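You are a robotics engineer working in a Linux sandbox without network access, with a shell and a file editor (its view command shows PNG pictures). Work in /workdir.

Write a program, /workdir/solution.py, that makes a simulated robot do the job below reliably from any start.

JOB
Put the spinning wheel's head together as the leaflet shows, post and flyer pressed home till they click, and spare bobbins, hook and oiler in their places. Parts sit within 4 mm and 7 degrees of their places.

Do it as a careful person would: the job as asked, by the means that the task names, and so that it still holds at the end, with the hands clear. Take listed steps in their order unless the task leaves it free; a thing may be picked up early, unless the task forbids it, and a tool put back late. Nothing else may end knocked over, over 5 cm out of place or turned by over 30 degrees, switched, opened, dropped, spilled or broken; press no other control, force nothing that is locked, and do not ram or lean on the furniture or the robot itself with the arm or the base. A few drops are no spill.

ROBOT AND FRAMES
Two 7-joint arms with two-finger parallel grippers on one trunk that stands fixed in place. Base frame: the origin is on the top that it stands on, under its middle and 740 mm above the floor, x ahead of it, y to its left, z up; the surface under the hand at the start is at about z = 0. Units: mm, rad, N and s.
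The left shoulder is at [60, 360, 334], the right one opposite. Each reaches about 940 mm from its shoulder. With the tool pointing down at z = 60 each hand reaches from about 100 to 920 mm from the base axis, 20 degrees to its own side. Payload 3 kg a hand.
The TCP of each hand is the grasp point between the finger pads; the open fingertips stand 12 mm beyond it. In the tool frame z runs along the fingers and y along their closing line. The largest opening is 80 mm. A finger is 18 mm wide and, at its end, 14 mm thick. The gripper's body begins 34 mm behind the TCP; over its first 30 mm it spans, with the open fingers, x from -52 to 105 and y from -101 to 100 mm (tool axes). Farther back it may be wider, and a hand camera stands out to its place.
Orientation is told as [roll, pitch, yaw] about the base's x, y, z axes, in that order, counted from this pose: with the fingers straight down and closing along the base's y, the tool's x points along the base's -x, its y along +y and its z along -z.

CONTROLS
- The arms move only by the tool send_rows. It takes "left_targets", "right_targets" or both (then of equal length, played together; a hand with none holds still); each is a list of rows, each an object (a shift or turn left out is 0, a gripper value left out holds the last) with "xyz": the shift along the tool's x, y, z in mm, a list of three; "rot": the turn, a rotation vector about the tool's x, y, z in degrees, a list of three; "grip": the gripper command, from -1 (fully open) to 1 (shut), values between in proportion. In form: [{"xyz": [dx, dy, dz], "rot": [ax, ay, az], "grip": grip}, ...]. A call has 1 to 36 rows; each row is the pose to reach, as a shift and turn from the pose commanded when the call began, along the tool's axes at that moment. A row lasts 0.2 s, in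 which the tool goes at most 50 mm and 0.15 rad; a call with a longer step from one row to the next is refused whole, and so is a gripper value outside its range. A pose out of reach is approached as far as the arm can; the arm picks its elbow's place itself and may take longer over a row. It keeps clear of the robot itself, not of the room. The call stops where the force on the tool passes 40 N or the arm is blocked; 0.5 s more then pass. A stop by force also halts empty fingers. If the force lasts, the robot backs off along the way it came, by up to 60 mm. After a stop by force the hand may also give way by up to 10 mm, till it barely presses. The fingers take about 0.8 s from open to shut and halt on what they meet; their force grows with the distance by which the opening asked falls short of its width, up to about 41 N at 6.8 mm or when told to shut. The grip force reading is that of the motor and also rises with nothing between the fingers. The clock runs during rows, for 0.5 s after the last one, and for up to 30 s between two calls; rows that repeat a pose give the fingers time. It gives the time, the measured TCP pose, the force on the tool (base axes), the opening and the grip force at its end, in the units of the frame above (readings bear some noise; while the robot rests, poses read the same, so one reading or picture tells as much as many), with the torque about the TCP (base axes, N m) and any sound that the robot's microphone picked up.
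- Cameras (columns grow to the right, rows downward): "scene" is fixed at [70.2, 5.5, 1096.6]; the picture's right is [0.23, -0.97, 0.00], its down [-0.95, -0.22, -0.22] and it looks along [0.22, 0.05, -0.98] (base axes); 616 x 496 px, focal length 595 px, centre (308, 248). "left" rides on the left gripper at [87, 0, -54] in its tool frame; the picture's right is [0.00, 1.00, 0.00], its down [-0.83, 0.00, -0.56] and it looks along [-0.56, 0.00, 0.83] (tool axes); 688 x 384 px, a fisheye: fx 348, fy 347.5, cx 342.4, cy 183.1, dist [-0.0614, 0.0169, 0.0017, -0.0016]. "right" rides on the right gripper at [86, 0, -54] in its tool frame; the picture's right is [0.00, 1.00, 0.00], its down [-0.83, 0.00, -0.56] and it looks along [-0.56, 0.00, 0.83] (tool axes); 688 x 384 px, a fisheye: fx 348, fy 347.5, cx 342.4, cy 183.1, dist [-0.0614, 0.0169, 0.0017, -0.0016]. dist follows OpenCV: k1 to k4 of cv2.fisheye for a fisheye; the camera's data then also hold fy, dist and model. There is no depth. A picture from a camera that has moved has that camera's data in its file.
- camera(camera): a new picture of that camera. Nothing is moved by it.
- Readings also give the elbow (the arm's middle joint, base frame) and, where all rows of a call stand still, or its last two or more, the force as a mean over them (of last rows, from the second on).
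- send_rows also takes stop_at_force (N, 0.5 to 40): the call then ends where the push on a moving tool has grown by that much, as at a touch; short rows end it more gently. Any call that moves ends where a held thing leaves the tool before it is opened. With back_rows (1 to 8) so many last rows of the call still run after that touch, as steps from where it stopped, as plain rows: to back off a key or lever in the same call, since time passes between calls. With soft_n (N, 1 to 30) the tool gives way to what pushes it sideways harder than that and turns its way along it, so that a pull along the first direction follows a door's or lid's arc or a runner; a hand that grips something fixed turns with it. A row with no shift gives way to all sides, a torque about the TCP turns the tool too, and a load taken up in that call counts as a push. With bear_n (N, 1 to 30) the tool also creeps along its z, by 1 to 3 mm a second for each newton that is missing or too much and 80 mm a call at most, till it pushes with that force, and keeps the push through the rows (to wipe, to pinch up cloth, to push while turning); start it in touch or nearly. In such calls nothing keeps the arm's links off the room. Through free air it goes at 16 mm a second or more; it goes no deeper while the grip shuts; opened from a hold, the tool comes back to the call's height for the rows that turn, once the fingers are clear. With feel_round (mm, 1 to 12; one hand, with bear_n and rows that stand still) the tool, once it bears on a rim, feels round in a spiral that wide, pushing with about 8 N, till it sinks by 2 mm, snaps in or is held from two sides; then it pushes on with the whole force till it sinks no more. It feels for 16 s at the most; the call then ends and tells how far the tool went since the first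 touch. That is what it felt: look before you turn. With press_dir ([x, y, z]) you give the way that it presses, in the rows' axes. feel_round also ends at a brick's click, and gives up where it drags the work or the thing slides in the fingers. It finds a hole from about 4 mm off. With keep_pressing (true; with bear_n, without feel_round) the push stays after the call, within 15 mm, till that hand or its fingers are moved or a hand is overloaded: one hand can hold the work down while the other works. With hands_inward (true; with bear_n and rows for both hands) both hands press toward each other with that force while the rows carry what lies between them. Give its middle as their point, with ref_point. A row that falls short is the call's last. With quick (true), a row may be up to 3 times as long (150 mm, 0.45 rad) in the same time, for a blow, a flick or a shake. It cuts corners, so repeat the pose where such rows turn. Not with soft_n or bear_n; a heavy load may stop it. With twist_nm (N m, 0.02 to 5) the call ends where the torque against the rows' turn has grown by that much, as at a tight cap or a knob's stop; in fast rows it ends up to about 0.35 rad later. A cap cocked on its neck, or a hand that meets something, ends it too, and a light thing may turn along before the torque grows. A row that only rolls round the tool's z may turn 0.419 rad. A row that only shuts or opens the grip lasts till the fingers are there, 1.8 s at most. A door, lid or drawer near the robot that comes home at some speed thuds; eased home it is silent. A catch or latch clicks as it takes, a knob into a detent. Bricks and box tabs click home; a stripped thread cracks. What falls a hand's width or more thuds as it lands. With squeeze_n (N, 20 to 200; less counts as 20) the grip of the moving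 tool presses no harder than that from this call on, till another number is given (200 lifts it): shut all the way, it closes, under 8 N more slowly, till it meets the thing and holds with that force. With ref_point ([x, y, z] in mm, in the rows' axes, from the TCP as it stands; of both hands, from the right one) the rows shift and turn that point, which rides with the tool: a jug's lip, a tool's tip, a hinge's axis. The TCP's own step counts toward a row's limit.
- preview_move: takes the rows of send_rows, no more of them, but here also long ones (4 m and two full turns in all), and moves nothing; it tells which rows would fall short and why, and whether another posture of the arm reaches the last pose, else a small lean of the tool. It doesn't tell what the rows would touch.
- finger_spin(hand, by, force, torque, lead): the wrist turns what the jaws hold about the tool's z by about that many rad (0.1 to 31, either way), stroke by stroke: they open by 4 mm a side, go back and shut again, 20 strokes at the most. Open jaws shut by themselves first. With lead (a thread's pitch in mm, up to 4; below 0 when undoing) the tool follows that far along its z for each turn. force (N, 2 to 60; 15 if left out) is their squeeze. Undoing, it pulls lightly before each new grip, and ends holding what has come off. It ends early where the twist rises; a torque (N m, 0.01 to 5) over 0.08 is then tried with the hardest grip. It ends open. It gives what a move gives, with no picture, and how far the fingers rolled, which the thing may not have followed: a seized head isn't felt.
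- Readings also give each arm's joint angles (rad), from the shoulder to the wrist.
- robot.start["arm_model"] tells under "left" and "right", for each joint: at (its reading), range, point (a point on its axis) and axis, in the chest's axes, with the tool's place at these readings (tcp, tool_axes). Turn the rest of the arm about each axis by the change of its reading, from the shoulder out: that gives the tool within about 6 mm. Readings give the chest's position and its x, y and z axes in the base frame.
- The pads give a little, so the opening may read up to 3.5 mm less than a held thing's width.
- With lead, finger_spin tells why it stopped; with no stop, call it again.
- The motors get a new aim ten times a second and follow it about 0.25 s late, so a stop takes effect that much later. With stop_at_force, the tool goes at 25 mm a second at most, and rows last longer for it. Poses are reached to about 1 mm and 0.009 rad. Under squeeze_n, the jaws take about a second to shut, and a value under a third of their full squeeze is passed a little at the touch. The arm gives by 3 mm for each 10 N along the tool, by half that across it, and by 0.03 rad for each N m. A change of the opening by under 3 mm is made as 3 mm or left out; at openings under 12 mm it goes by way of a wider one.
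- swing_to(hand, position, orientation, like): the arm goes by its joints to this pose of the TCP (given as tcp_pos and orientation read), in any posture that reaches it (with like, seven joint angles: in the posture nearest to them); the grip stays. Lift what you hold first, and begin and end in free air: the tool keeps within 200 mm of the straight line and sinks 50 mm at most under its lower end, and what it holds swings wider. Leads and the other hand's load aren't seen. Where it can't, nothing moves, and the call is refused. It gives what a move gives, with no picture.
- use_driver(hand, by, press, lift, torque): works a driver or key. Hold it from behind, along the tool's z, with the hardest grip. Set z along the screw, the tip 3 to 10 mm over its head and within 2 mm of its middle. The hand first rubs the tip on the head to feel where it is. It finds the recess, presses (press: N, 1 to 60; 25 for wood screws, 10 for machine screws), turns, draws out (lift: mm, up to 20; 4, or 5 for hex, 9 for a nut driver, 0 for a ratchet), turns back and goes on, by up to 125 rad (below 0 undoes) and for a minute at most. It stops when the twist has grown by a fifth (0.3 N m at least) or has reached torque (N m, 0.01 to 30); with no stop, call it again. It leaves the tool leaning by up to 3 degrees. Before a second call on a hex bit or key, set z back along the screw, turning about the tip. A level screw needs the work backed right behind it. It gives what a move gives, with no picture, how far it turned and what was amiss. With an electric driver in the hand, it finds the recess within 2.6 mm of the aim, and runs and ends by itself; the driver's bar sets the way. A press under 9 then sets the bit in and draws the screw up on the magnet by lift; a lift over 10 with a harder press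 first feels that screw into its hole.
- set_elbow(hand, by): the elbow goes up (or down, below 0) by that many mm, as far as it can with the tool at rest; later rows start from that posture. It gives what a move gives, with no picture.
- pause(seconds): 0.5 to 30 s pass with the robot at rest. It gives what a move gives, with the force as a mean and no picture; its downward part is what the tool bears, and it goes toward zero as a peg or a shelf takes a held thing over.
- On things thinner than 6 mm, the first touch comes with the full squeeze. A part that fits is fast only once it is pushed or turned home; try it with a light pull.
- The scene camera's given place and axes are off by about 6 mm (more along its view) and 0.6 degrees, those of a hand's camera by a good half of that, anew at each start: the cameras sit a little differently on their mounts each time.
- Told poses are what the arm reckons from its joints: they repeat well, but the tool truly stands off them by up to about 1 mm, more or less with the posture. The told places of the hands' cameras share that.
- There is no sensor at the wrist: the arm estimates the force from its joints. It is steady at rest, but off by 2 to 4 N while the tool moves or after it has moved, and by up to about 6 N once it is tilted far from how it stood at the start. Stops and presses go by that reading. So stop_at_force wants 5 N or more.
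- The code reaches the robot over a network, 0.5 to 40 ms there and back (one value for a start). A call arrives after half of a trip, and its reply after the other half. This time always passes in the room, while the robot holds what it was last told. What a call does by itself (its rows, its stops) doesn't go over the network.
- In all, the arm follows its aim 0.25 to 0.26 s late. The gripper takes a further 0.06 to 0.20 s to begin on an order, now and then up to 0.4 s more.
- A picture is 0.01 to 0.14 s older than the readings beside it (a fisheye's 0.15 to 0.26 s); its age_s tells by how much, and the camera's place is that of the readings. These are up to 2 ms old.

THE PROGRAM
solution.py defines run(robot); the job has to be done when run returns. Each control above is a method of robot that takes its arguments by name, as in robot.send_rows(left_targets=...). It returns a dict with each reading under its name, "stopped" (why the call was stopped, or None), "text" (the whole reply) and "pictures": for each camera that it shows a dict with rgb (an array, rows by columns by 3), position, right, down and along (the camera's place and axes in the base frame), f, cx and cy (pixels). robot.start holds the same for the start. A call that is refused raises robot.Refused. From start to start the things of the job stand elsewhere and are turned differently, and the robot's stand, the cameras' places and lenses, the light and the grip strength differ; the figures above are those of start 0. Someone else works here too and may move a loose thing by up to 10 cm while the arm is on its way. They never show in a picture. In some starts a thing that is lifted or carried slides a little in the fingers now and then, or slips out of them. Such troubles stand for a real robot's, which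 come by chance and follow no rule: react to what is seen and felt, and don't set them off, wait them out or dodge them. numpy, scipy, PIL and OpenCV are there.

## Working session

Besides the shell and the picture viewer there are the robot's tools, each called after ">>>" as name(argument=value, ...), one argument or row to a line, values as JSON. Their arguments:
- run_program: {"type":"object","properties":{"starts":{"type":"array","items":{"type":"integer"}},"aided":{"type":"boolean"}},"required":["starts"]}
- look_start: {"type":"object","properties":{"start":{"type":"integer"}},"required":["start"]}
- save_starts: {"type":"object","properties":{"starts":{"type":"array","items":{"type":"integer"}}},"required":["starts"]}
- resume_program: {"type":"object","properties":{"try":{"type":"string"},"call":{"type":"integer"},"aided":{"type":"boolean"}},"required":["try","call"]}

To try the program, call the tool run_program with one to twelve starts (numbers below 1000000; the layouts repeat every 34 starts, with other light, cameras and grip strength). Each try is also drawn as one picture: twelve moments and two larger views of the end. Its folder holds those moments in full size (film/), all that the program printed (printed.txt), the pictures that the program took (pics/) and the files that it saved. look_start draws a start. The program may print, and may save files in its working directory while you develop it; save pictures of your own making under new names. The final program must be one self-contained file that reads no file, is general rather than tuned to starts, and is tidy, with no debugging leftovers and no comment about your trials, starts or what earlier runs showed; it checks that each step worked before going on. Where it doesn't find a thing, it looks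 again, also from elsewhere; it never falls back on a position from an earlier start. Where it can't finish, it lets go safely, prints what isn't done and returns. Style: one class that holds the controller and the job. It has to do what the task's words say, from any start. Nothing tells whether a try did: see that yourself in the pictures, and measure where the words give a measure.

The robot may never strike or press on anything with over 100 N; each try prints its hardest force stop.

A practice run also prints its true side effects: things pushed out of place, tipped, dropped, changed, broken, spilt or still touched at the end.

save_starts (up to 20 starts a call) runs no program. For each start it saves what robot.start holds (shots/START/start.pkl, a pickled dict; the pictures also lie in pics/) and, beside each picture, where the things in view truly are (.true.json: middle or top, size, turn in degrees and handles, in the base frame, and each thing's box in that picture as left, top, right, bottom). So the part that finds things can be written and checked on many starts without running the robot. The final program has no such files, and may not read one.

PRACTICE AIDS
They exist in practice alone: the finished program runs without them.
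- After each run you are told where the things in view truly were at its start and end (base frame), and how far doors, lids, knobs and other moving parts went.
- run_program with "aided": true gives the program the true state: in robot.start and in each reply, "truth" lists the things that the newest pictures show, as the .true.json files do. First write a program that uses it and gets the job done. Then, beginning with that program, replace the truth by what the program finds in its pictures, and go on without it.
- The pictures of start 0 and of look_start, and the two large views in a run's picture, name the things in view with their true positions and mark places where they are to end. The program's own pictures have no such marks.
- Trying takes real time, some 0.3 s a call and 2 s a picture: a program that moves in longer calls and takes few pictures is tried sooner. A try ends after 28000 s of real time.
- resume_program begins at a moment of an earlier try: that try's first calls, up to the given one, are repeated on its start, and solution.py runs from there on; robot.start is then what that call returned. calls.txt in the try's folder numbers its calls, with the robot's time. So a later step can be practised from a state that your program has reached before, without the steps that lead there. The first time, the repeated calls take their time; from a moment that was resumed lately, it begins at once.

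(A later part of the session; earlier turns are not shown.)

```bash
cd /workdir/runs; F='refit|in_place|SEE_TO| PUT|took|given up|LAY_ASIDE|DETOUR|state|reach failed 0'; grep -v -E "$F" 038_start348/log.txt | cut -c1-190 | awk '/TAKE inner pin/{p=1} p' | head -50; echo; grep -v -E "$F" 038_start345/log.txt | cut -c1-170 | awk '/DROP empty/{p=1} p' | head -60
```

```text
  896 #437 v82   TAKE inner pin left hold 5 False (0.0 0.0 15.0) (-0.7 0.0 -0.7) 8 0.0
  912 #444 v83   fit inner pin (-0.2 -0.1 -0.0 0.1 0.4 0.0) sup 0.77 n 338 err(-1.9 1.5 0.3) tilt 0
  918 #448 v83    DROP inner pin (408.0 521.9 124.9)
  924 #453 v84    aim inner pin True  grip (-1.9 0.3 -2.0 0.8 -0.0 0.8) sup 0.48 n 479 base 0 (-0.9 -1.2 0.2) sup 0.87 n 113 err(-19.3 8.9 41.1) tilt 25 err(-1.2 0.1 0.2) tilt 0 dyaw 0.5
  930 #455 v84    enter 1 True F (-0.5 1.0 2.6)
  932 #456 v84    let go inner pin F (-0.2 1.8 1.5) w 6.8 rel (-0.1 1.0 -1.9)
  934 #459 v85    fit inner pin (0.4 -0.1 0.7 -0.0 -0.6 -0.0) sup 0.32 n 325 err(-128.6 -114.9 62.0) tilt 90
  934 #459 v85   TAKE outer pin left hold 3 False (0.0 0.0 48.0) (-0.5 0.0 -0.9) 8 0.0
  948 #463 v86   fit outer pin (0.6 -0.5 -0.0 -0.3 -0.1 0.0) sup 0.55 n 278 err(-0.9 1.0 0.1) tilt 0
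  958 #470 v87    aim outer pin True  grip (-0.1 0.2 -0.7 -0.0 0.3 -0.0) sup 0.78 n 408 base 0 (-0.3 -0.1 -0.3) sup 0.83 n 149 err(-0.2 1.0 0.8) tilt 0 err(-0.9 1.2 0.0) tilt 0 dyaw 0.3
  963 #472 v87    enter 1 True F (0.5 0.1 1.9)
  965 #473 v87       ! stopped in row 6 (left hand): the force on the tool changed by as much as w []  F (-0.1 0.8 2.0) (0.8 -0.2 0.4)
  965 #473 v87    let go outer pin F (-0.1 0.8 2.0) w 7.5 rel (0.1 0.6 0.6)
  968 #476 v88    fit outer pin (0.0 -0.0 0.0 -0.0 -0.0 0.0) sup 0.80 n 260 err(-0.1 0.8 0.0) tilt 0
  968 #476 v88   TAKE red bobbin left hold 3 False (1.5 0.0 41.6) (-0.5 0.0 -0.9) 52 0.0
  976 #479 v89   fit red bobbin (-0.7 0.1 -0.2 -0.0 0.1 0.0) sup 0.57 n 242 err(-1.6 1.3 -0.7) tilt 0
  983 #483 v89    DROP red bobbin (285.4 -137.3 148.7)
  986 #485 v89   >>> Setback with the red bobbin: the red bobbin slipped out of the fingers.
  986 #485 v89   SHED left
  990 #489 v89   LOCATE red bobbin
  992 #491 v90    find red bobbin 1 0.40 raised (285.3 -136.1 62.8) err(0.3 1.9 -0.2) tilt 0 0.36 0.22 13s
 1007 #493 v91    find red bobbin 1 0.45 raised (284.9 -135.9 59.1) err(-0.1 2.1 -3.9) tilt 0 0.37 0.34 4s
 1015 #495 v92    find red bobbin 2 0.45 raised (284.1 -136.3 62.1) err(-0.9 1.7 -0.9) tilt 0 0.35 0.34 0.29 10s
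 1015 #495 v92   TAKE red bobbin right hold 3 False (1.5 0.0 41.6) (-0.5 0.0 -0.9) 52 0.0
 1041 #501 v93   fit red bobbin (0.9 -1.5 -0.0 0.0 0.0 0.0) sup 0.58 n 246 err(0.1 0.1 -1.0) tilt 0
 1054 #508 v93    OBSERVE
 1058 #511 v95    aim red bobbin True W grip (-0.2 0.6 -1.4 0.6 0.1 0.4) sup 0.69 n 1023 base 0 (0.0 -1.6 -0.0) sup 0.34 n 177 err(0.9 0.6 -0.0) tilt 0 err(-0.5 -0.2 0.0) tilt 0 dyaw 0.1
 1065 #513 v95    enter 1 True F (0.7 0.0 3.0)
 1072 #515 v95    let go red bobbin F (0.5 1.5 2.5) w 51.0 rel (0.2 0.1 0.3)
 1074 #518 v96    fit red bobbin (0.0 -0.1 -0.3 0.2 -0.1 -0.0) sup 0.79 n 241 err(0.4 -0.4 -0.8) tilt 0
 1074 #518 v96   TAKE green bobbin right hold 1 False (0.8 0.0 41.9) (-0.3 0.0 -1.0) 52 0.0
 1088 #523 v97   fit green bobbin (-0.1 -0.1 0.3 -0.1 -0.2 -0.0) sup 0.52 n 508 err(-1.1 -1.1 -0.1) tilt 0
 1099 #530 v98    aim green bobbin True  grip (-1.8 0.4 -0.5 0.0 0.2 0.0) sup 0.71 n 845 base 0 (-0.8 -1.0 0.0) sup 0.50 n 35 err(0.8 -0.3 -0.0) tilt 0 err(-1.1 -1.3 0.0) tilt 0 dyaw -0.1
 1105 #532 v98    enter 1 True F (-0.3 0.1 0.9)
 1111 #534 v98    let go green bobbin F (1.4 3.0 2.1) w 51.0 rel (0.4 2.0 0.4)
 1113 #537 v99    fit green bobbin (0.2 0.7 0.9 -0.2 -0.2 0.0) sup 0.74 n 548 err(-0.0 0.3 0.5) tilt 0
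 1113 #537 v99   TAKE oiler left hold 5 False (0.0 0.0 43.0) (-0.7 0.0 -0.7) 24 4
 1121 #539 v100   fit oiler (0.0 1.0 0.1 -0.1 0.2 0.0) sup 0.72 n 474 err(-0.4 0.9 0.1) tilt 0
 1127 #543 v100    DROP oiler (358.9 695.1 88.2)
 1131 #545 v100   >>> Setback with the oiler: the oiler slipped out of the fingers.
 1131 #545 v100   SHED left
 1133 #547 v100       ! stopped in row 1 (left hand): the force on the tool changed by as much as w []  F (-1.0 1.8 2.8) (-0.1 2.2 1.0)
 1135 #549 v100   LOCATE oiler
 1138 #551 v101    find oiler 1 0.43  (358.6 693.1 -0.0) err(-1.4 0.1 -0.0) tilt 0 0.39 4s
 1144 #553 v102    find oiler 1 0.49  (359.6 692.2 -0.0) err(-0.4 -0.8 -0.0) tilt 0 0.49 0.44 1s
 1144 #553 v102   TAKE oiler left hold 5 False (0.0 0.0 43.0) (-0.7 0.0 -0.7) 24 4
 1151 #557 v103   fit oiler (-0.6 1.1 0.1 -0.3 0.2 -0.0) sup 0.71 n 474 err(-0.8 0.5 0.1) tilt 0
 1166 #565 v103    OBSERVE
 1174 #570 v105    aim oiler True W grip (0.3 0.3 -0.8 -0.2 -0.2 -0.2) sup 0.70 n 791 base 0 (-0.6 1.6 -0.1) sup 0.74 n 284 err(-0.4 0.9 0.1) tilt 0 err(-1.4 0.8 0.1) tilt 0 dyaw -0.0
 1180 #572 v105    enter 1 True F (-0.9 2.2 0.6)

  658 #262 v51    DROP empty bobbin (498.5 -535.7 344.4)
  660 #264 v51   >>> Setback with the empty bobbin: the empty bobbin slipped out of the fingers.
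  660 #264 v51   SHED right
  671 #268 v51   LOCATE empty bobbin
  676 #270 v52    find empty bobbin 1  12s
  693 #272 v53    find empty bobbin 2  12s
  710 #274 v54    find empty bobbin 3 0.32 raised (410.2 -553.2 60.7) err(-197.8 243.8 34.7) tilt 90 0.31 12s
  727 #276 v55    find empty bobbin 1 0.35 raised (413.6 -552.0 61.8) err(-194.4 245.0 35.8) tilt 90 0.33 4s
  736 #278 v56    find empty bobbin 2 0.31 raised (411.4 -552.4 62.5) err(-196.6 244.6 36.5) tilt 90 0.29 0.27 6s
  736 #278 v56    fit empty bobbin (-0.3 0.1 0.0 -0.0 0.0 0.0) sup 0.56 n 778 err(-197.0 244.7 36.5) tilt 90
  736 #278 v56   LOCATE green bobbin
  747 #280 v57    find green bobbin 1 0.40 raised (412.0 -552.1 62.3) err(1.0 0.9 -0.7) tilt 0 0.37 0.29 0.28 10s
  761 #282 v58    find green bobbin 1 0.33 raised (411.4 -552.0 62.1) err(0.4 1.0 -0.9) tilt 0 0.34 0.32 0.25 4s
  770 #284 v59    find green bobbin 2 0.37 raised (411.1 -552.5 62.5) err(0.1 0.5 -0.5) tilt 0 0.37 0.33 0.32 4s
  770 #284 v59   TAKE empty bobbin right hold 10 False (0.0 0.0 39.0) (-0.9 0.0 -0.5) 52 0.0
  782 #287 v60   fit empty bobbin (-1.1 -1.1 -0.2 -0.4 0.1 -0.0) sup 0.63 n 266 err(-198.0 243.6 36.2) tilt 90
  788 #291 v60    route right True 2 4s [-0.11, 0.45, -0.19, 2.08, -0.35, 1.6, -0.32] [0.35, -0.89, 1.42, 2.89, -2.25, -0.48, -2.56] other [0.35, -0.5, -1.2, 2.05, -0.5, 
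  803 #295 v60    OBSERVE
  808 #299 v62    aim empty bobbin True W grip (-1.2 0.4 -1.0 -0.2 -2.8 -0.4) sup 0.54 n 658 base 5 (1.2 2.3 -0.4) sup 0.39 n 349 err(-498.1 678.6 103.5) tilt 90 err(1.8 
  808 #299 v62    BACK_SPINDLE
  826 #304 v62     spindle out 0.0 err(1.1 1.6 0.6) tilt 90
  826 #306 v64    aim empty bobbin True  grip (-1.6 -0.1 1.7 -0.0 0.0 -0.0) sup 0.75 n 236 base 0 (-1.2 -0.7 -0.0) sup 0.52 n 174 err(-495.8 679.4 102.8) tilt 90 err(0.6 
  833 #310 v66    enter 1 True F (-2.4 1.4 1.5)
  840 #312 v66    let go empty bobbin F (1.6 0.3 2.6) w 50.4 rel (0.0 1.3 0.3)
  843 #315 v67    fit empty bobbin (0.5 0.2 2.4 -0.0 -1.3 -0.0) sup 0.25 n 411 err(-375.8 723.3 99.4) tilt 90
  856 #322 v68    fit empty bobbin (-0.1 0.1 -0.2 0.2 -0.8 0.0) sup 0.27 n 598 err(-373.2 722.8 100.1) tilt 90
  862 #324 v69    fit empty bobbin (-0.1 -0.0 -0.4 -0.4 0.2 0.0) sup 0.21 n 669 err(-373.0 723.2 100.0) tilt 90
  862 #324 v69    LOCATE base
  865 #326 v70     find base 1 0.26  (253.3 -110.5 -0.1) err(0.3 -0.5 -0.1) tilt 0 dyaw 0.1 0.25 2s
  870 #328 v71     find base 1 0.25  (253.4 -109.7 -0.1) err(0.4 0.3 -0.1) tilt 0 dyaw 0.1 0.25 4s
  881 #330 v72     find base 2 0.29  (253.5 -110.0 -0.1) err(0.5 0.0 -0.1) tilt 0 dyaw 0.3 0.29 6s
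  891 #332 v73     find base 3 0.29  (253.7 -109.7 -0.1) err(0.7 0.3 -0.1) tilt 0 dyaw 0.1 0.29 0.26 9s
  905 #334 v74     find base 5 0.29  (253.7 -109.7 -0.1) err(0.7 0.3 -0.1) tilt 0 dyaw 0.1 0.29 10s
  905 #334 v74    LOCATE empty bobbin
  927 #339 v75     find empty bobbin 1 0.25 raised (231.3 -73.1 124.0) err(-376.7 723.9 98.0) tilt 90 0.25 0.18 0.14 16s
  948 #341 v76     find empty bobbin 1 0.20 raised (231.4 -74.6 124.2) err(-376.6 722.4 98.2) tilt 90 0.20 0.20 7s
  966 #346 v77     find empty bobbin 2 0.22 raised (231.7 -74.7 124.5) err(-376.3 722.3 98.5) tilt 90 0.22 0.22 11s
  981 #348 v78     find empty bobbin 3 0.23 raised (231.7 -74.9 124.2) err(-376.3 722.1 98.2) tilt 90 0.23 0.23 0.12 13s
  998 #350 v79     find empty bobbin 5 0.24 raised (231.8 -74.9 124.2) err(-376.2 722.1 98.2) tilt 90 0.24 0.13 0.13 18s
 1022 #352 v80     find empty bobbin 6 0.24 raised (231.7 -74.9 124.2) err(-376.3 722.1 98.2) tilt 90 0.24 0.13 0.13 22s
 1048 #354 v81     find empty bobbin 1 0.15 raised (158.3 -101.0 124.7) err(-449.7 696.0 98.7) tilt 90 0.15 0.12 5s
 1057 #356 v82     find empty bobbin 2 0.15 raised (158.8 -102.0 123.1) err(-449.2 695.0 97.1) tilt 90 0.15 8s
 1094 #376 v90     find empty bobbin 16 0.27 raised (231.9 -75.0 124.4) err(-376.1 722.0 98.4) tilt 90 0.26 0.15 0.14 34s
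 1094 #376 v90     fit empty bobbin (0.1 0.9 0.0 0.0 -0.0 -1.8) sup 0.07 n 747 err(-376.3 722.9 -0.3) tilt 90
 1094 #376 v90   TAKE flyer right hold 18 False (3.8 0.0 31.8) (-1.0 0.0 0.3) 16 0.0
 1132 #380 v91   fit flyer (0.3 0.2 -0.1 0.1 0.4 -0.1) sup 0.44 n 571 err(-0.5 0.7 0.0) tilt 90
 1145 #387 v91    BACK_SPINDLE
 1153 #390 v91     spindle out 0.0 err(-2.1 -0.3 1.9) tilt 91
 1153 #392 v93    aim flyer True  grip (-0.5 0.4 0.5 -0.1 0.1 0.1) sup 0.56 n 207 base 0 (-0.5 0.6 0.0) sup 0.53 n 202 err(0.1 0.7 2.2) tilt 87 err(0.2 0.9 -0.1) tilt 0 d
 1161 #396 v95    enter 1 True F (0.3 -0.2 -3.0)
 1163 #397 v95    PRESS_HOME right (0.9 0.3 0.0) left
 1175 #410 v95        ! None [] snap F (17.2 6.1 -0.7) (-9.2 -5.8 -1.0)
 1179 #413 v95    let go flyer F (-1.6 -0.5 0.9) w 14.9 rel (1.0 0.7 5.4)
 1181 #416 v96    fit flyer (0.2 0.0 -0.0 -0.5 -0.2 -0.0) sup 0.31 n 516 err(0.4 1.5 2.8) tilt 91
 1181 #416 v96   TAKE knob right hold 2 False (0.0 0.0 16.0) (0.3 0.0 -1.0) 22 0.0
 1196 #423 v97   fit knob (-0.3 -0.3 0.2 0.1 -0.0 -0.0) sup 0.49 n 316 err(-0.2 0.9 0.2) tilt 0
 1203 #428 v97    DROP knob (235.2 296.7 114.2)
 1207 #430 v97   >>> Setback with the knob: the knob slipped out of the fingers.
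 1207 #430 v97   SHED right
 1211 #434 v97   LOCATE knob
```

```bash
cd /workdir/runs; F='refit|in_place|SEE_TO| PUT|took|given up|LAY_ASIDE|DETOUR|state|reach failed 0|route|refused|REFUSED'; grep -v -E "$F" 038_start342/log.txt | cut -c1-150 | awk '/DROP post/{p=1} p' | head -24; echo; grep -v -E "$F" 038_start351/log.txt | cut -c1-150 | awk '/DROP spindle/{p=1} p' | head -18; echo;  grep -v -E "$F" 038_start357/log.txt | cut -c1-150 | awk '/DROP spindle/{p=1} p' | head -75
```

```text
  248 #68 v19    DROP post (302.4 106.9 249.0)
  251 #70 v19   >>> Setback with the post: the post slipped out of the fingers.
  251 #70 v19   SHED right
  260 #74 v19   LOCATE post
  265 #76 v20    find post 1 0.24 raised (385.4 159.4 52.9) err(94.5 87.4 6.3) tilt 23 0.21 0.19 0.18 37s
  304 #81 v21    find post 1 0.17 raised (399.7 145.3 54.3) err(103.2 73.9 7.5) tilt 23 0.18 0.13 0.12 11s
  320 #83 v22    find post 2 0.14 raised (400.6 145.9 57.4) err(104.0 75.2 10.5) tilt 23  16s
  340 #85 v23    find post 1 0.20 raised (407.7 155.3 48.2) err(63.3 83.6 -49.9) tilt 23 0.19 0.17 0.17 11s
  355 #87 v24    find post 2 0.17 raised (405.8 156.0 46.7) err(61.4 84.3 -52.8) tilt 23  17s
  375 #89 v25    find post 6 0.17 raised (262.8 -90.6 54.6) err(-35.7 -164.2 7.7) tilt 23 0.15 0.15 35s
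  415 #94 v26    find post 7 0.12 raised (299.5 163.5 47.8) err(59.7 84.4 -48.6) tilt 23  36s
  478 #117 v33    find post 14 0.14 raised (385.4 -127.5 49.6) err(41.0 -199.0 -49.7) tilt 23  51s
  515 #121 v34    find post 1 0.23 raised (384.2 -126.2 51.1) err(39.9 -196.3 -48.6) tilt 23  10s
  535 #126 v35    find post 2 0.16 raised (389.4 -90.1 44.2) err(45.0 -161.5 -54.3) tilt 23  15s
  584 #147 v43    find post 24 0.12  (27.7 630.6 20.0) err(-211.8 555.9 -79.0) tilt 23  97s
  616 #149 v44    find post 1 0.17  (22.9 622.6 20.0) err(-216.6 547.9 -79.0) tilt 23  2s
  621 #151 v45    find post 2 0.13  (25.3 627.4 20.0) err(-214.2 552.7 -79.0) tilt 23  6s
  621 #151 v45   >>> Setback with the post: the post is not to be found.
  621 #151 v45   TAKE inner pin right hold 1 False (0.0 0.0 48.0) (-0.3 0.0 -1.0) 8 0.0
  644 #157 v46   fit inner pin (0.2 -0.3 -0.1 -0.3 -0.1 0.0) sup 0.73 n 282 err(1.5 0.4 0.3) tilt 0
  650 #161 v46    DROP inner pin (418.1 356.6 159.0)
  653 #163 v46   >>> Setback with the inner pin: the inner pin slipped out of the fingers.
  653 #163 v46   SHED right
  657 #167 v46   LOCATE inner pin

  310 #106 v23    DROP spindle (487.8 456.8 295.6)
  312 #108 v23   >>> Setback with the spindle: the spindle slipped out of the fingers.
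  312 #108 v23   SHED left
  319 #112 v23   LOCATE spindle
  322 #114 v24    find spindle 1  17s
  346 #116 v25    find spindle 2 0.17 raised (406.7 364.9 44.1) err(-118.8 81.2 86.1) tilt 100  18s
  368 #118 v26    find spindle 3 0.14 raised (404.3 364.2 46.0) err(-118.7 81.4 88.0) tilt 100 0.14 20s
  391 #120 v27    find spindle 1 0.14 raised (400.0 369.1 45.8) err(-122.9 85.4 87.8) tilt 100  4s
  398 #122 v28    find spindle 2  7s
  423 #137 v36    find spindle 13  29s
  486 #156 v44    find spindle 21 0.12 raised (405.9 363.5 46.0) err(-119.0 80.9 88.0) tilt 100  35s
  486 #156 v44   >>> Setback with the spindle: the spindle is not to be found.
  486 #156 v44   TAKE knob left hold 5 False (0.0 0.0 17.0) (-0.7 0.0 -0.7) 22 0.0
  524 #161 v45   fit knob (-0.3 -0.6 0.2 0.2 -0.1 0.0) sup 0.74 n 257 err(0.2 -0.2 0.2) tilt 0
  536 #168 v45    DROP knob (262.9 45.4 346.4)
  539 #170 v45   >>> Setback with the knob: the knob slipped out of the fingers.
  539 #170 v45   SHED left
  546 #174 v45   LOCATE knob

  315 #94 v24    DROP spindle (153.8 134.3 91.1)
  318 #96 v24   >>> Setback with the spindle: the spindle slipped out of the fingers.
  318 #96 v24   SHED right
  322 #100 v24   LOCATE spindle
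  324 #102 v25    find spindle 1 0.31 raised (154.4 199.1 47.4) err(1.0 -0.9 3.0) tilt 90 0.23 0.14 16s
  342 #104 v26    find spindle 1 0.27 raised (155.0 198.8 49.3) err(0.1 -1.2 4.6) tilt 90 0.23 0.18 9s
  356 #106 v27    find spindle 2 0.33 raised (155.5 199.7 47.2) err(0.9 -0.3 1.0) tilt 90 0.27 0.24 11s
  356 #106 v27    fit spindle (-0.3 -0.7 0.0 -0.0 -0.0 -0.5) sup 0.45 n 1643 err(-0.0 -1.0 3.9) tilt 90
  356 #106 v27   TAKE spindle right hold 10 False (0.0 0.0 45.0) (-1.0 0.0 0.3) 8 64
  375 #109 v28   fit spindle (-0.7 -0.3 -0.1 0.5 -0.0 -0.2) sup 0.56 n 643 err(-0.0 -0.6 0.4) tilt 90
  383 #115 v28    OBSERVE
  389 #119 v30    aim spindle True W grip (2.7 0.3 0.2 0.1 0.8 -0.2) sup 0.71 n 420 base 0 (-0.9 2.4 0.1) sup 0.84 n 37 err(-0.3 -5.7 -2.6) tilt 84 er
  394 #123 v32    enter 1 True F (-1.7 4.8 0.6)
  394 #123 v32    FEED_SPINDLE right (258.7 -77.5 126.0)
  404 #137 v39    let go spindle F (-3.1 9.2 -0.2) w 6.5 rel (-0.2 -0.4 -74.9)
  422 #147 v42    LOCATE base
  426 #149 v43     find base 1 0.20  (315.0 -213.6 0.0) err(0.0 -1.6 0.0) tilt 0 dyaw 0.2  2s
  432 #151 v44     find base 2 0.27  (315.1 -213.0 0.0) err(0.1 -1.0 0.0) tilt 0 dyaw 0.3  3s
  442 #153 v45     find base 1 0.28  (315.7 -212.3 0.0) err(0.7 -0.3 0.0) tilt 0 dyaw 0.5  2s
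  450 #155 v46     find base 2 0.33  (314.9 -212.0 0.0) err(-0.1 -0.0 0.0) tilt 0 dyaw 0.4 0.28 2s
  450 #155 v46    LOCATE spindle
  456 #157 v47     find spindle 1 0.16 raised (244.3 20.3 39.9) err(-0.8 -5.3 -4.0) tilt 95 0.15 14s
  476 #159 v48     find spindle 2 0.30 raised (246.0 24.0 44.0) err(0.3 -1.6 -1.1) tilt 95 0.12 18s
  496 #161 v49     find spindle 1 0.29 raised (246.6 24.8 45.0) err(1.1 -0.8 -0.5) tilt 95 0.13 0.12 7s
  508 #164 v50     find spindle 2 0.32 raised (246.0 24.3 46.2) err(0.5 -1.2 0.4) tilt 95 0.12 11s
  508 #164 v50     fit spindle (0.5 1.0 0.0 -0.0 -0.0 -0.1) sup 0.37 n 1945 err(0.7 -0.4 -3.6) tilt 95
  508 #164 v50   >>> Setback with the spindle: the spindle did not stay in its place.
  508 #164 v50   TAKE spindle left hold 11 False (0.0 0.0 45.0) (1.0 0.0 0.3) 8 64
  528 #168 v51   fit spindle (0.1 0.5 0.4 0.1 0.0 -0.2) sup 0.69 n 1426 err(0.4 -0.7 0.7) tilt 95
  541 #176 v51    OBSERVE
  548 #181 v53    aim spindle True W grip (0.5 0.5 -0.1 0.0 0.0 0.1) sup 0.54 n 1854 base 0 (1.4 -0.8 0.2) sup 0.71 n 351 err(0.9 -0.6 0.0) tilt 90 er
  558 #185 v55    enter 1 True F (1.1 2.0 -0.8)
  558 #185 v55    FEED_SPINDLE left (264.1 -142.4 126.2)
  572 #201 v63    let go spindle F (1.3 1.3 -1.0) w 6.8 rel (0.8 0.7 -63.9)
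  575 #204 v64    fit spindle (0.2 0.7 -0.6 0.2 -0.6 -0.0) sup 0.38 n 1109 err(0.7 -0.1 1.5) tilt 89
  575 #204 v64   BACK_SPINDLE
  594 #212 v64    spindle out 0.0 err(10.7 -63.8 1.1) tilt 89
  596 #213 v64   MAKE_WAY washer
  596 #213 v64    SHOVE washer
  638 #218 v64     LOCATE washer
  642 #221 v65      find washer 1 0.33 raised (219.1 -379.0 34.0) err(4.1 3.0 9.0) tilt 90 0.26 0.21 5s
  650 #224 v66      find washer 1 0.36 raised (218.5 -384.0 34.0) err(3.5 -2.0 9.0) tilt 90 0.32 0.26 0.22 3s
  657 #226 v67      find washer 2 0.34 raised (215.4 -382.6 27.0) err(0.4 -0.6 2.0) tilt 90 0.34 0.30 0.13 4s
  657 #226 v67      fit washer (0.1 -0.0 -0.0 0.0 -0.0 0.4) sup 0.32 n 318 err(0.5 -0.6 9.0) tilt 90
  657 #226 v67   MAKE_WAY washer
  657 #226 v67    SHOVE washer
  707 #235 v67     LOCATE base
  710 #237 v68      find base 1 0.31  (295.3 -181.1 -0.0) err(-2.7 0.9 -0.0) tilt 0 dyaw -0.5 0.15 0.12 3s
  715 #239 v69      find base 1 0.42  (298.0 -181.3 -0.0) err(-0.0 0.7 -0.0) tilt 0 dyaw -0.2 0.42 0.41 0.14 3s
  724 #241 v70      find base 2 0.41  (297.5 -181.5 -0.0) err(-0.5 0.5 -0.0) tilt 0 dyaw -0.4 0.41 0.40 0.15 6s
  724 #241 v70     LOCATE washer
  735 #243 v71      find washer 1 0.40 raised (215.2 -382.1 27.0) err(0.2 -0.1 2.0) tilt 90 0.36 0.30 3s
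  750 #249 v72      find washer 1 0.40 raised (215.6 -381.6 27.0) err(0.6 0.4 2.0) tilt 90 0.40 0.36 0.35 0s
  755 #252 v73      find washer 2 0.39 raised (215.2 -381.7 28.1) err(0.2 0.3 3.1) tilt 90 0.37 0.36 0.34 1s
  755 #252 v73      fit washer (0.3 -0.1 0.0 -0.0 0.0 -0.2) sup 0.51 n 267 err(0.5 0.3 9.0) tilt 90
  755 #252 v73   MAKE_WAY washer
  755 #252 v73    SHOVE washer
  796 #257 v73     LOCATE washer
  803 #260 v74      find washer 1 0.46 raised (223.0 -399.4 34.0) err(0.0 -0.4 9.0) tilt 90 0.35 0.35 0.17 5s
  810 #262 v75      find washer 1 0.40 raised (222.2 -399.1 34.1) err(-0.8 -0.1 9.1) tilt 90 0.38 0.37 1s
  815 #265 v76      find washer 2 0.37 raised (223.5 -398.8 27.7) err(0.5 0.2 2.7) tilt 90 0.34 0.25 0.23 5s
  815 #265 v76      fit washer (-0.1 -0.3 -0.0 0.0 -0.0 -0.3) sup 0.53 n 318 err(0.4 -0.1 9.0) tilt 90
  815 #265 v76   MAKE_WAY washer
  815 #265 v76    SHOVE washer
  815 #265 v76   >>> Setback with the washer: no hand can take the washer.
  815 #265 v76   MAKE_WAY washer
  815 #265 v76    SHOVE washer
  815 #265 v76   >>> Setback with the washer: no hand can take the washer.
  815 #265 v76   MAKE_WAY washer
  815 #265 v76    SHOVE washer
  815 #265 v76   >>> Setback with the washer: no hand can take the washer.
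  815 #265 v76   MAKE_WAY washer
  815 #265 v76    SHOVE washer
  815 #265 v76   >>> Setback with the washer: no hand can take the washer.
  815 #265 v76   MAKE_WAY washer
```

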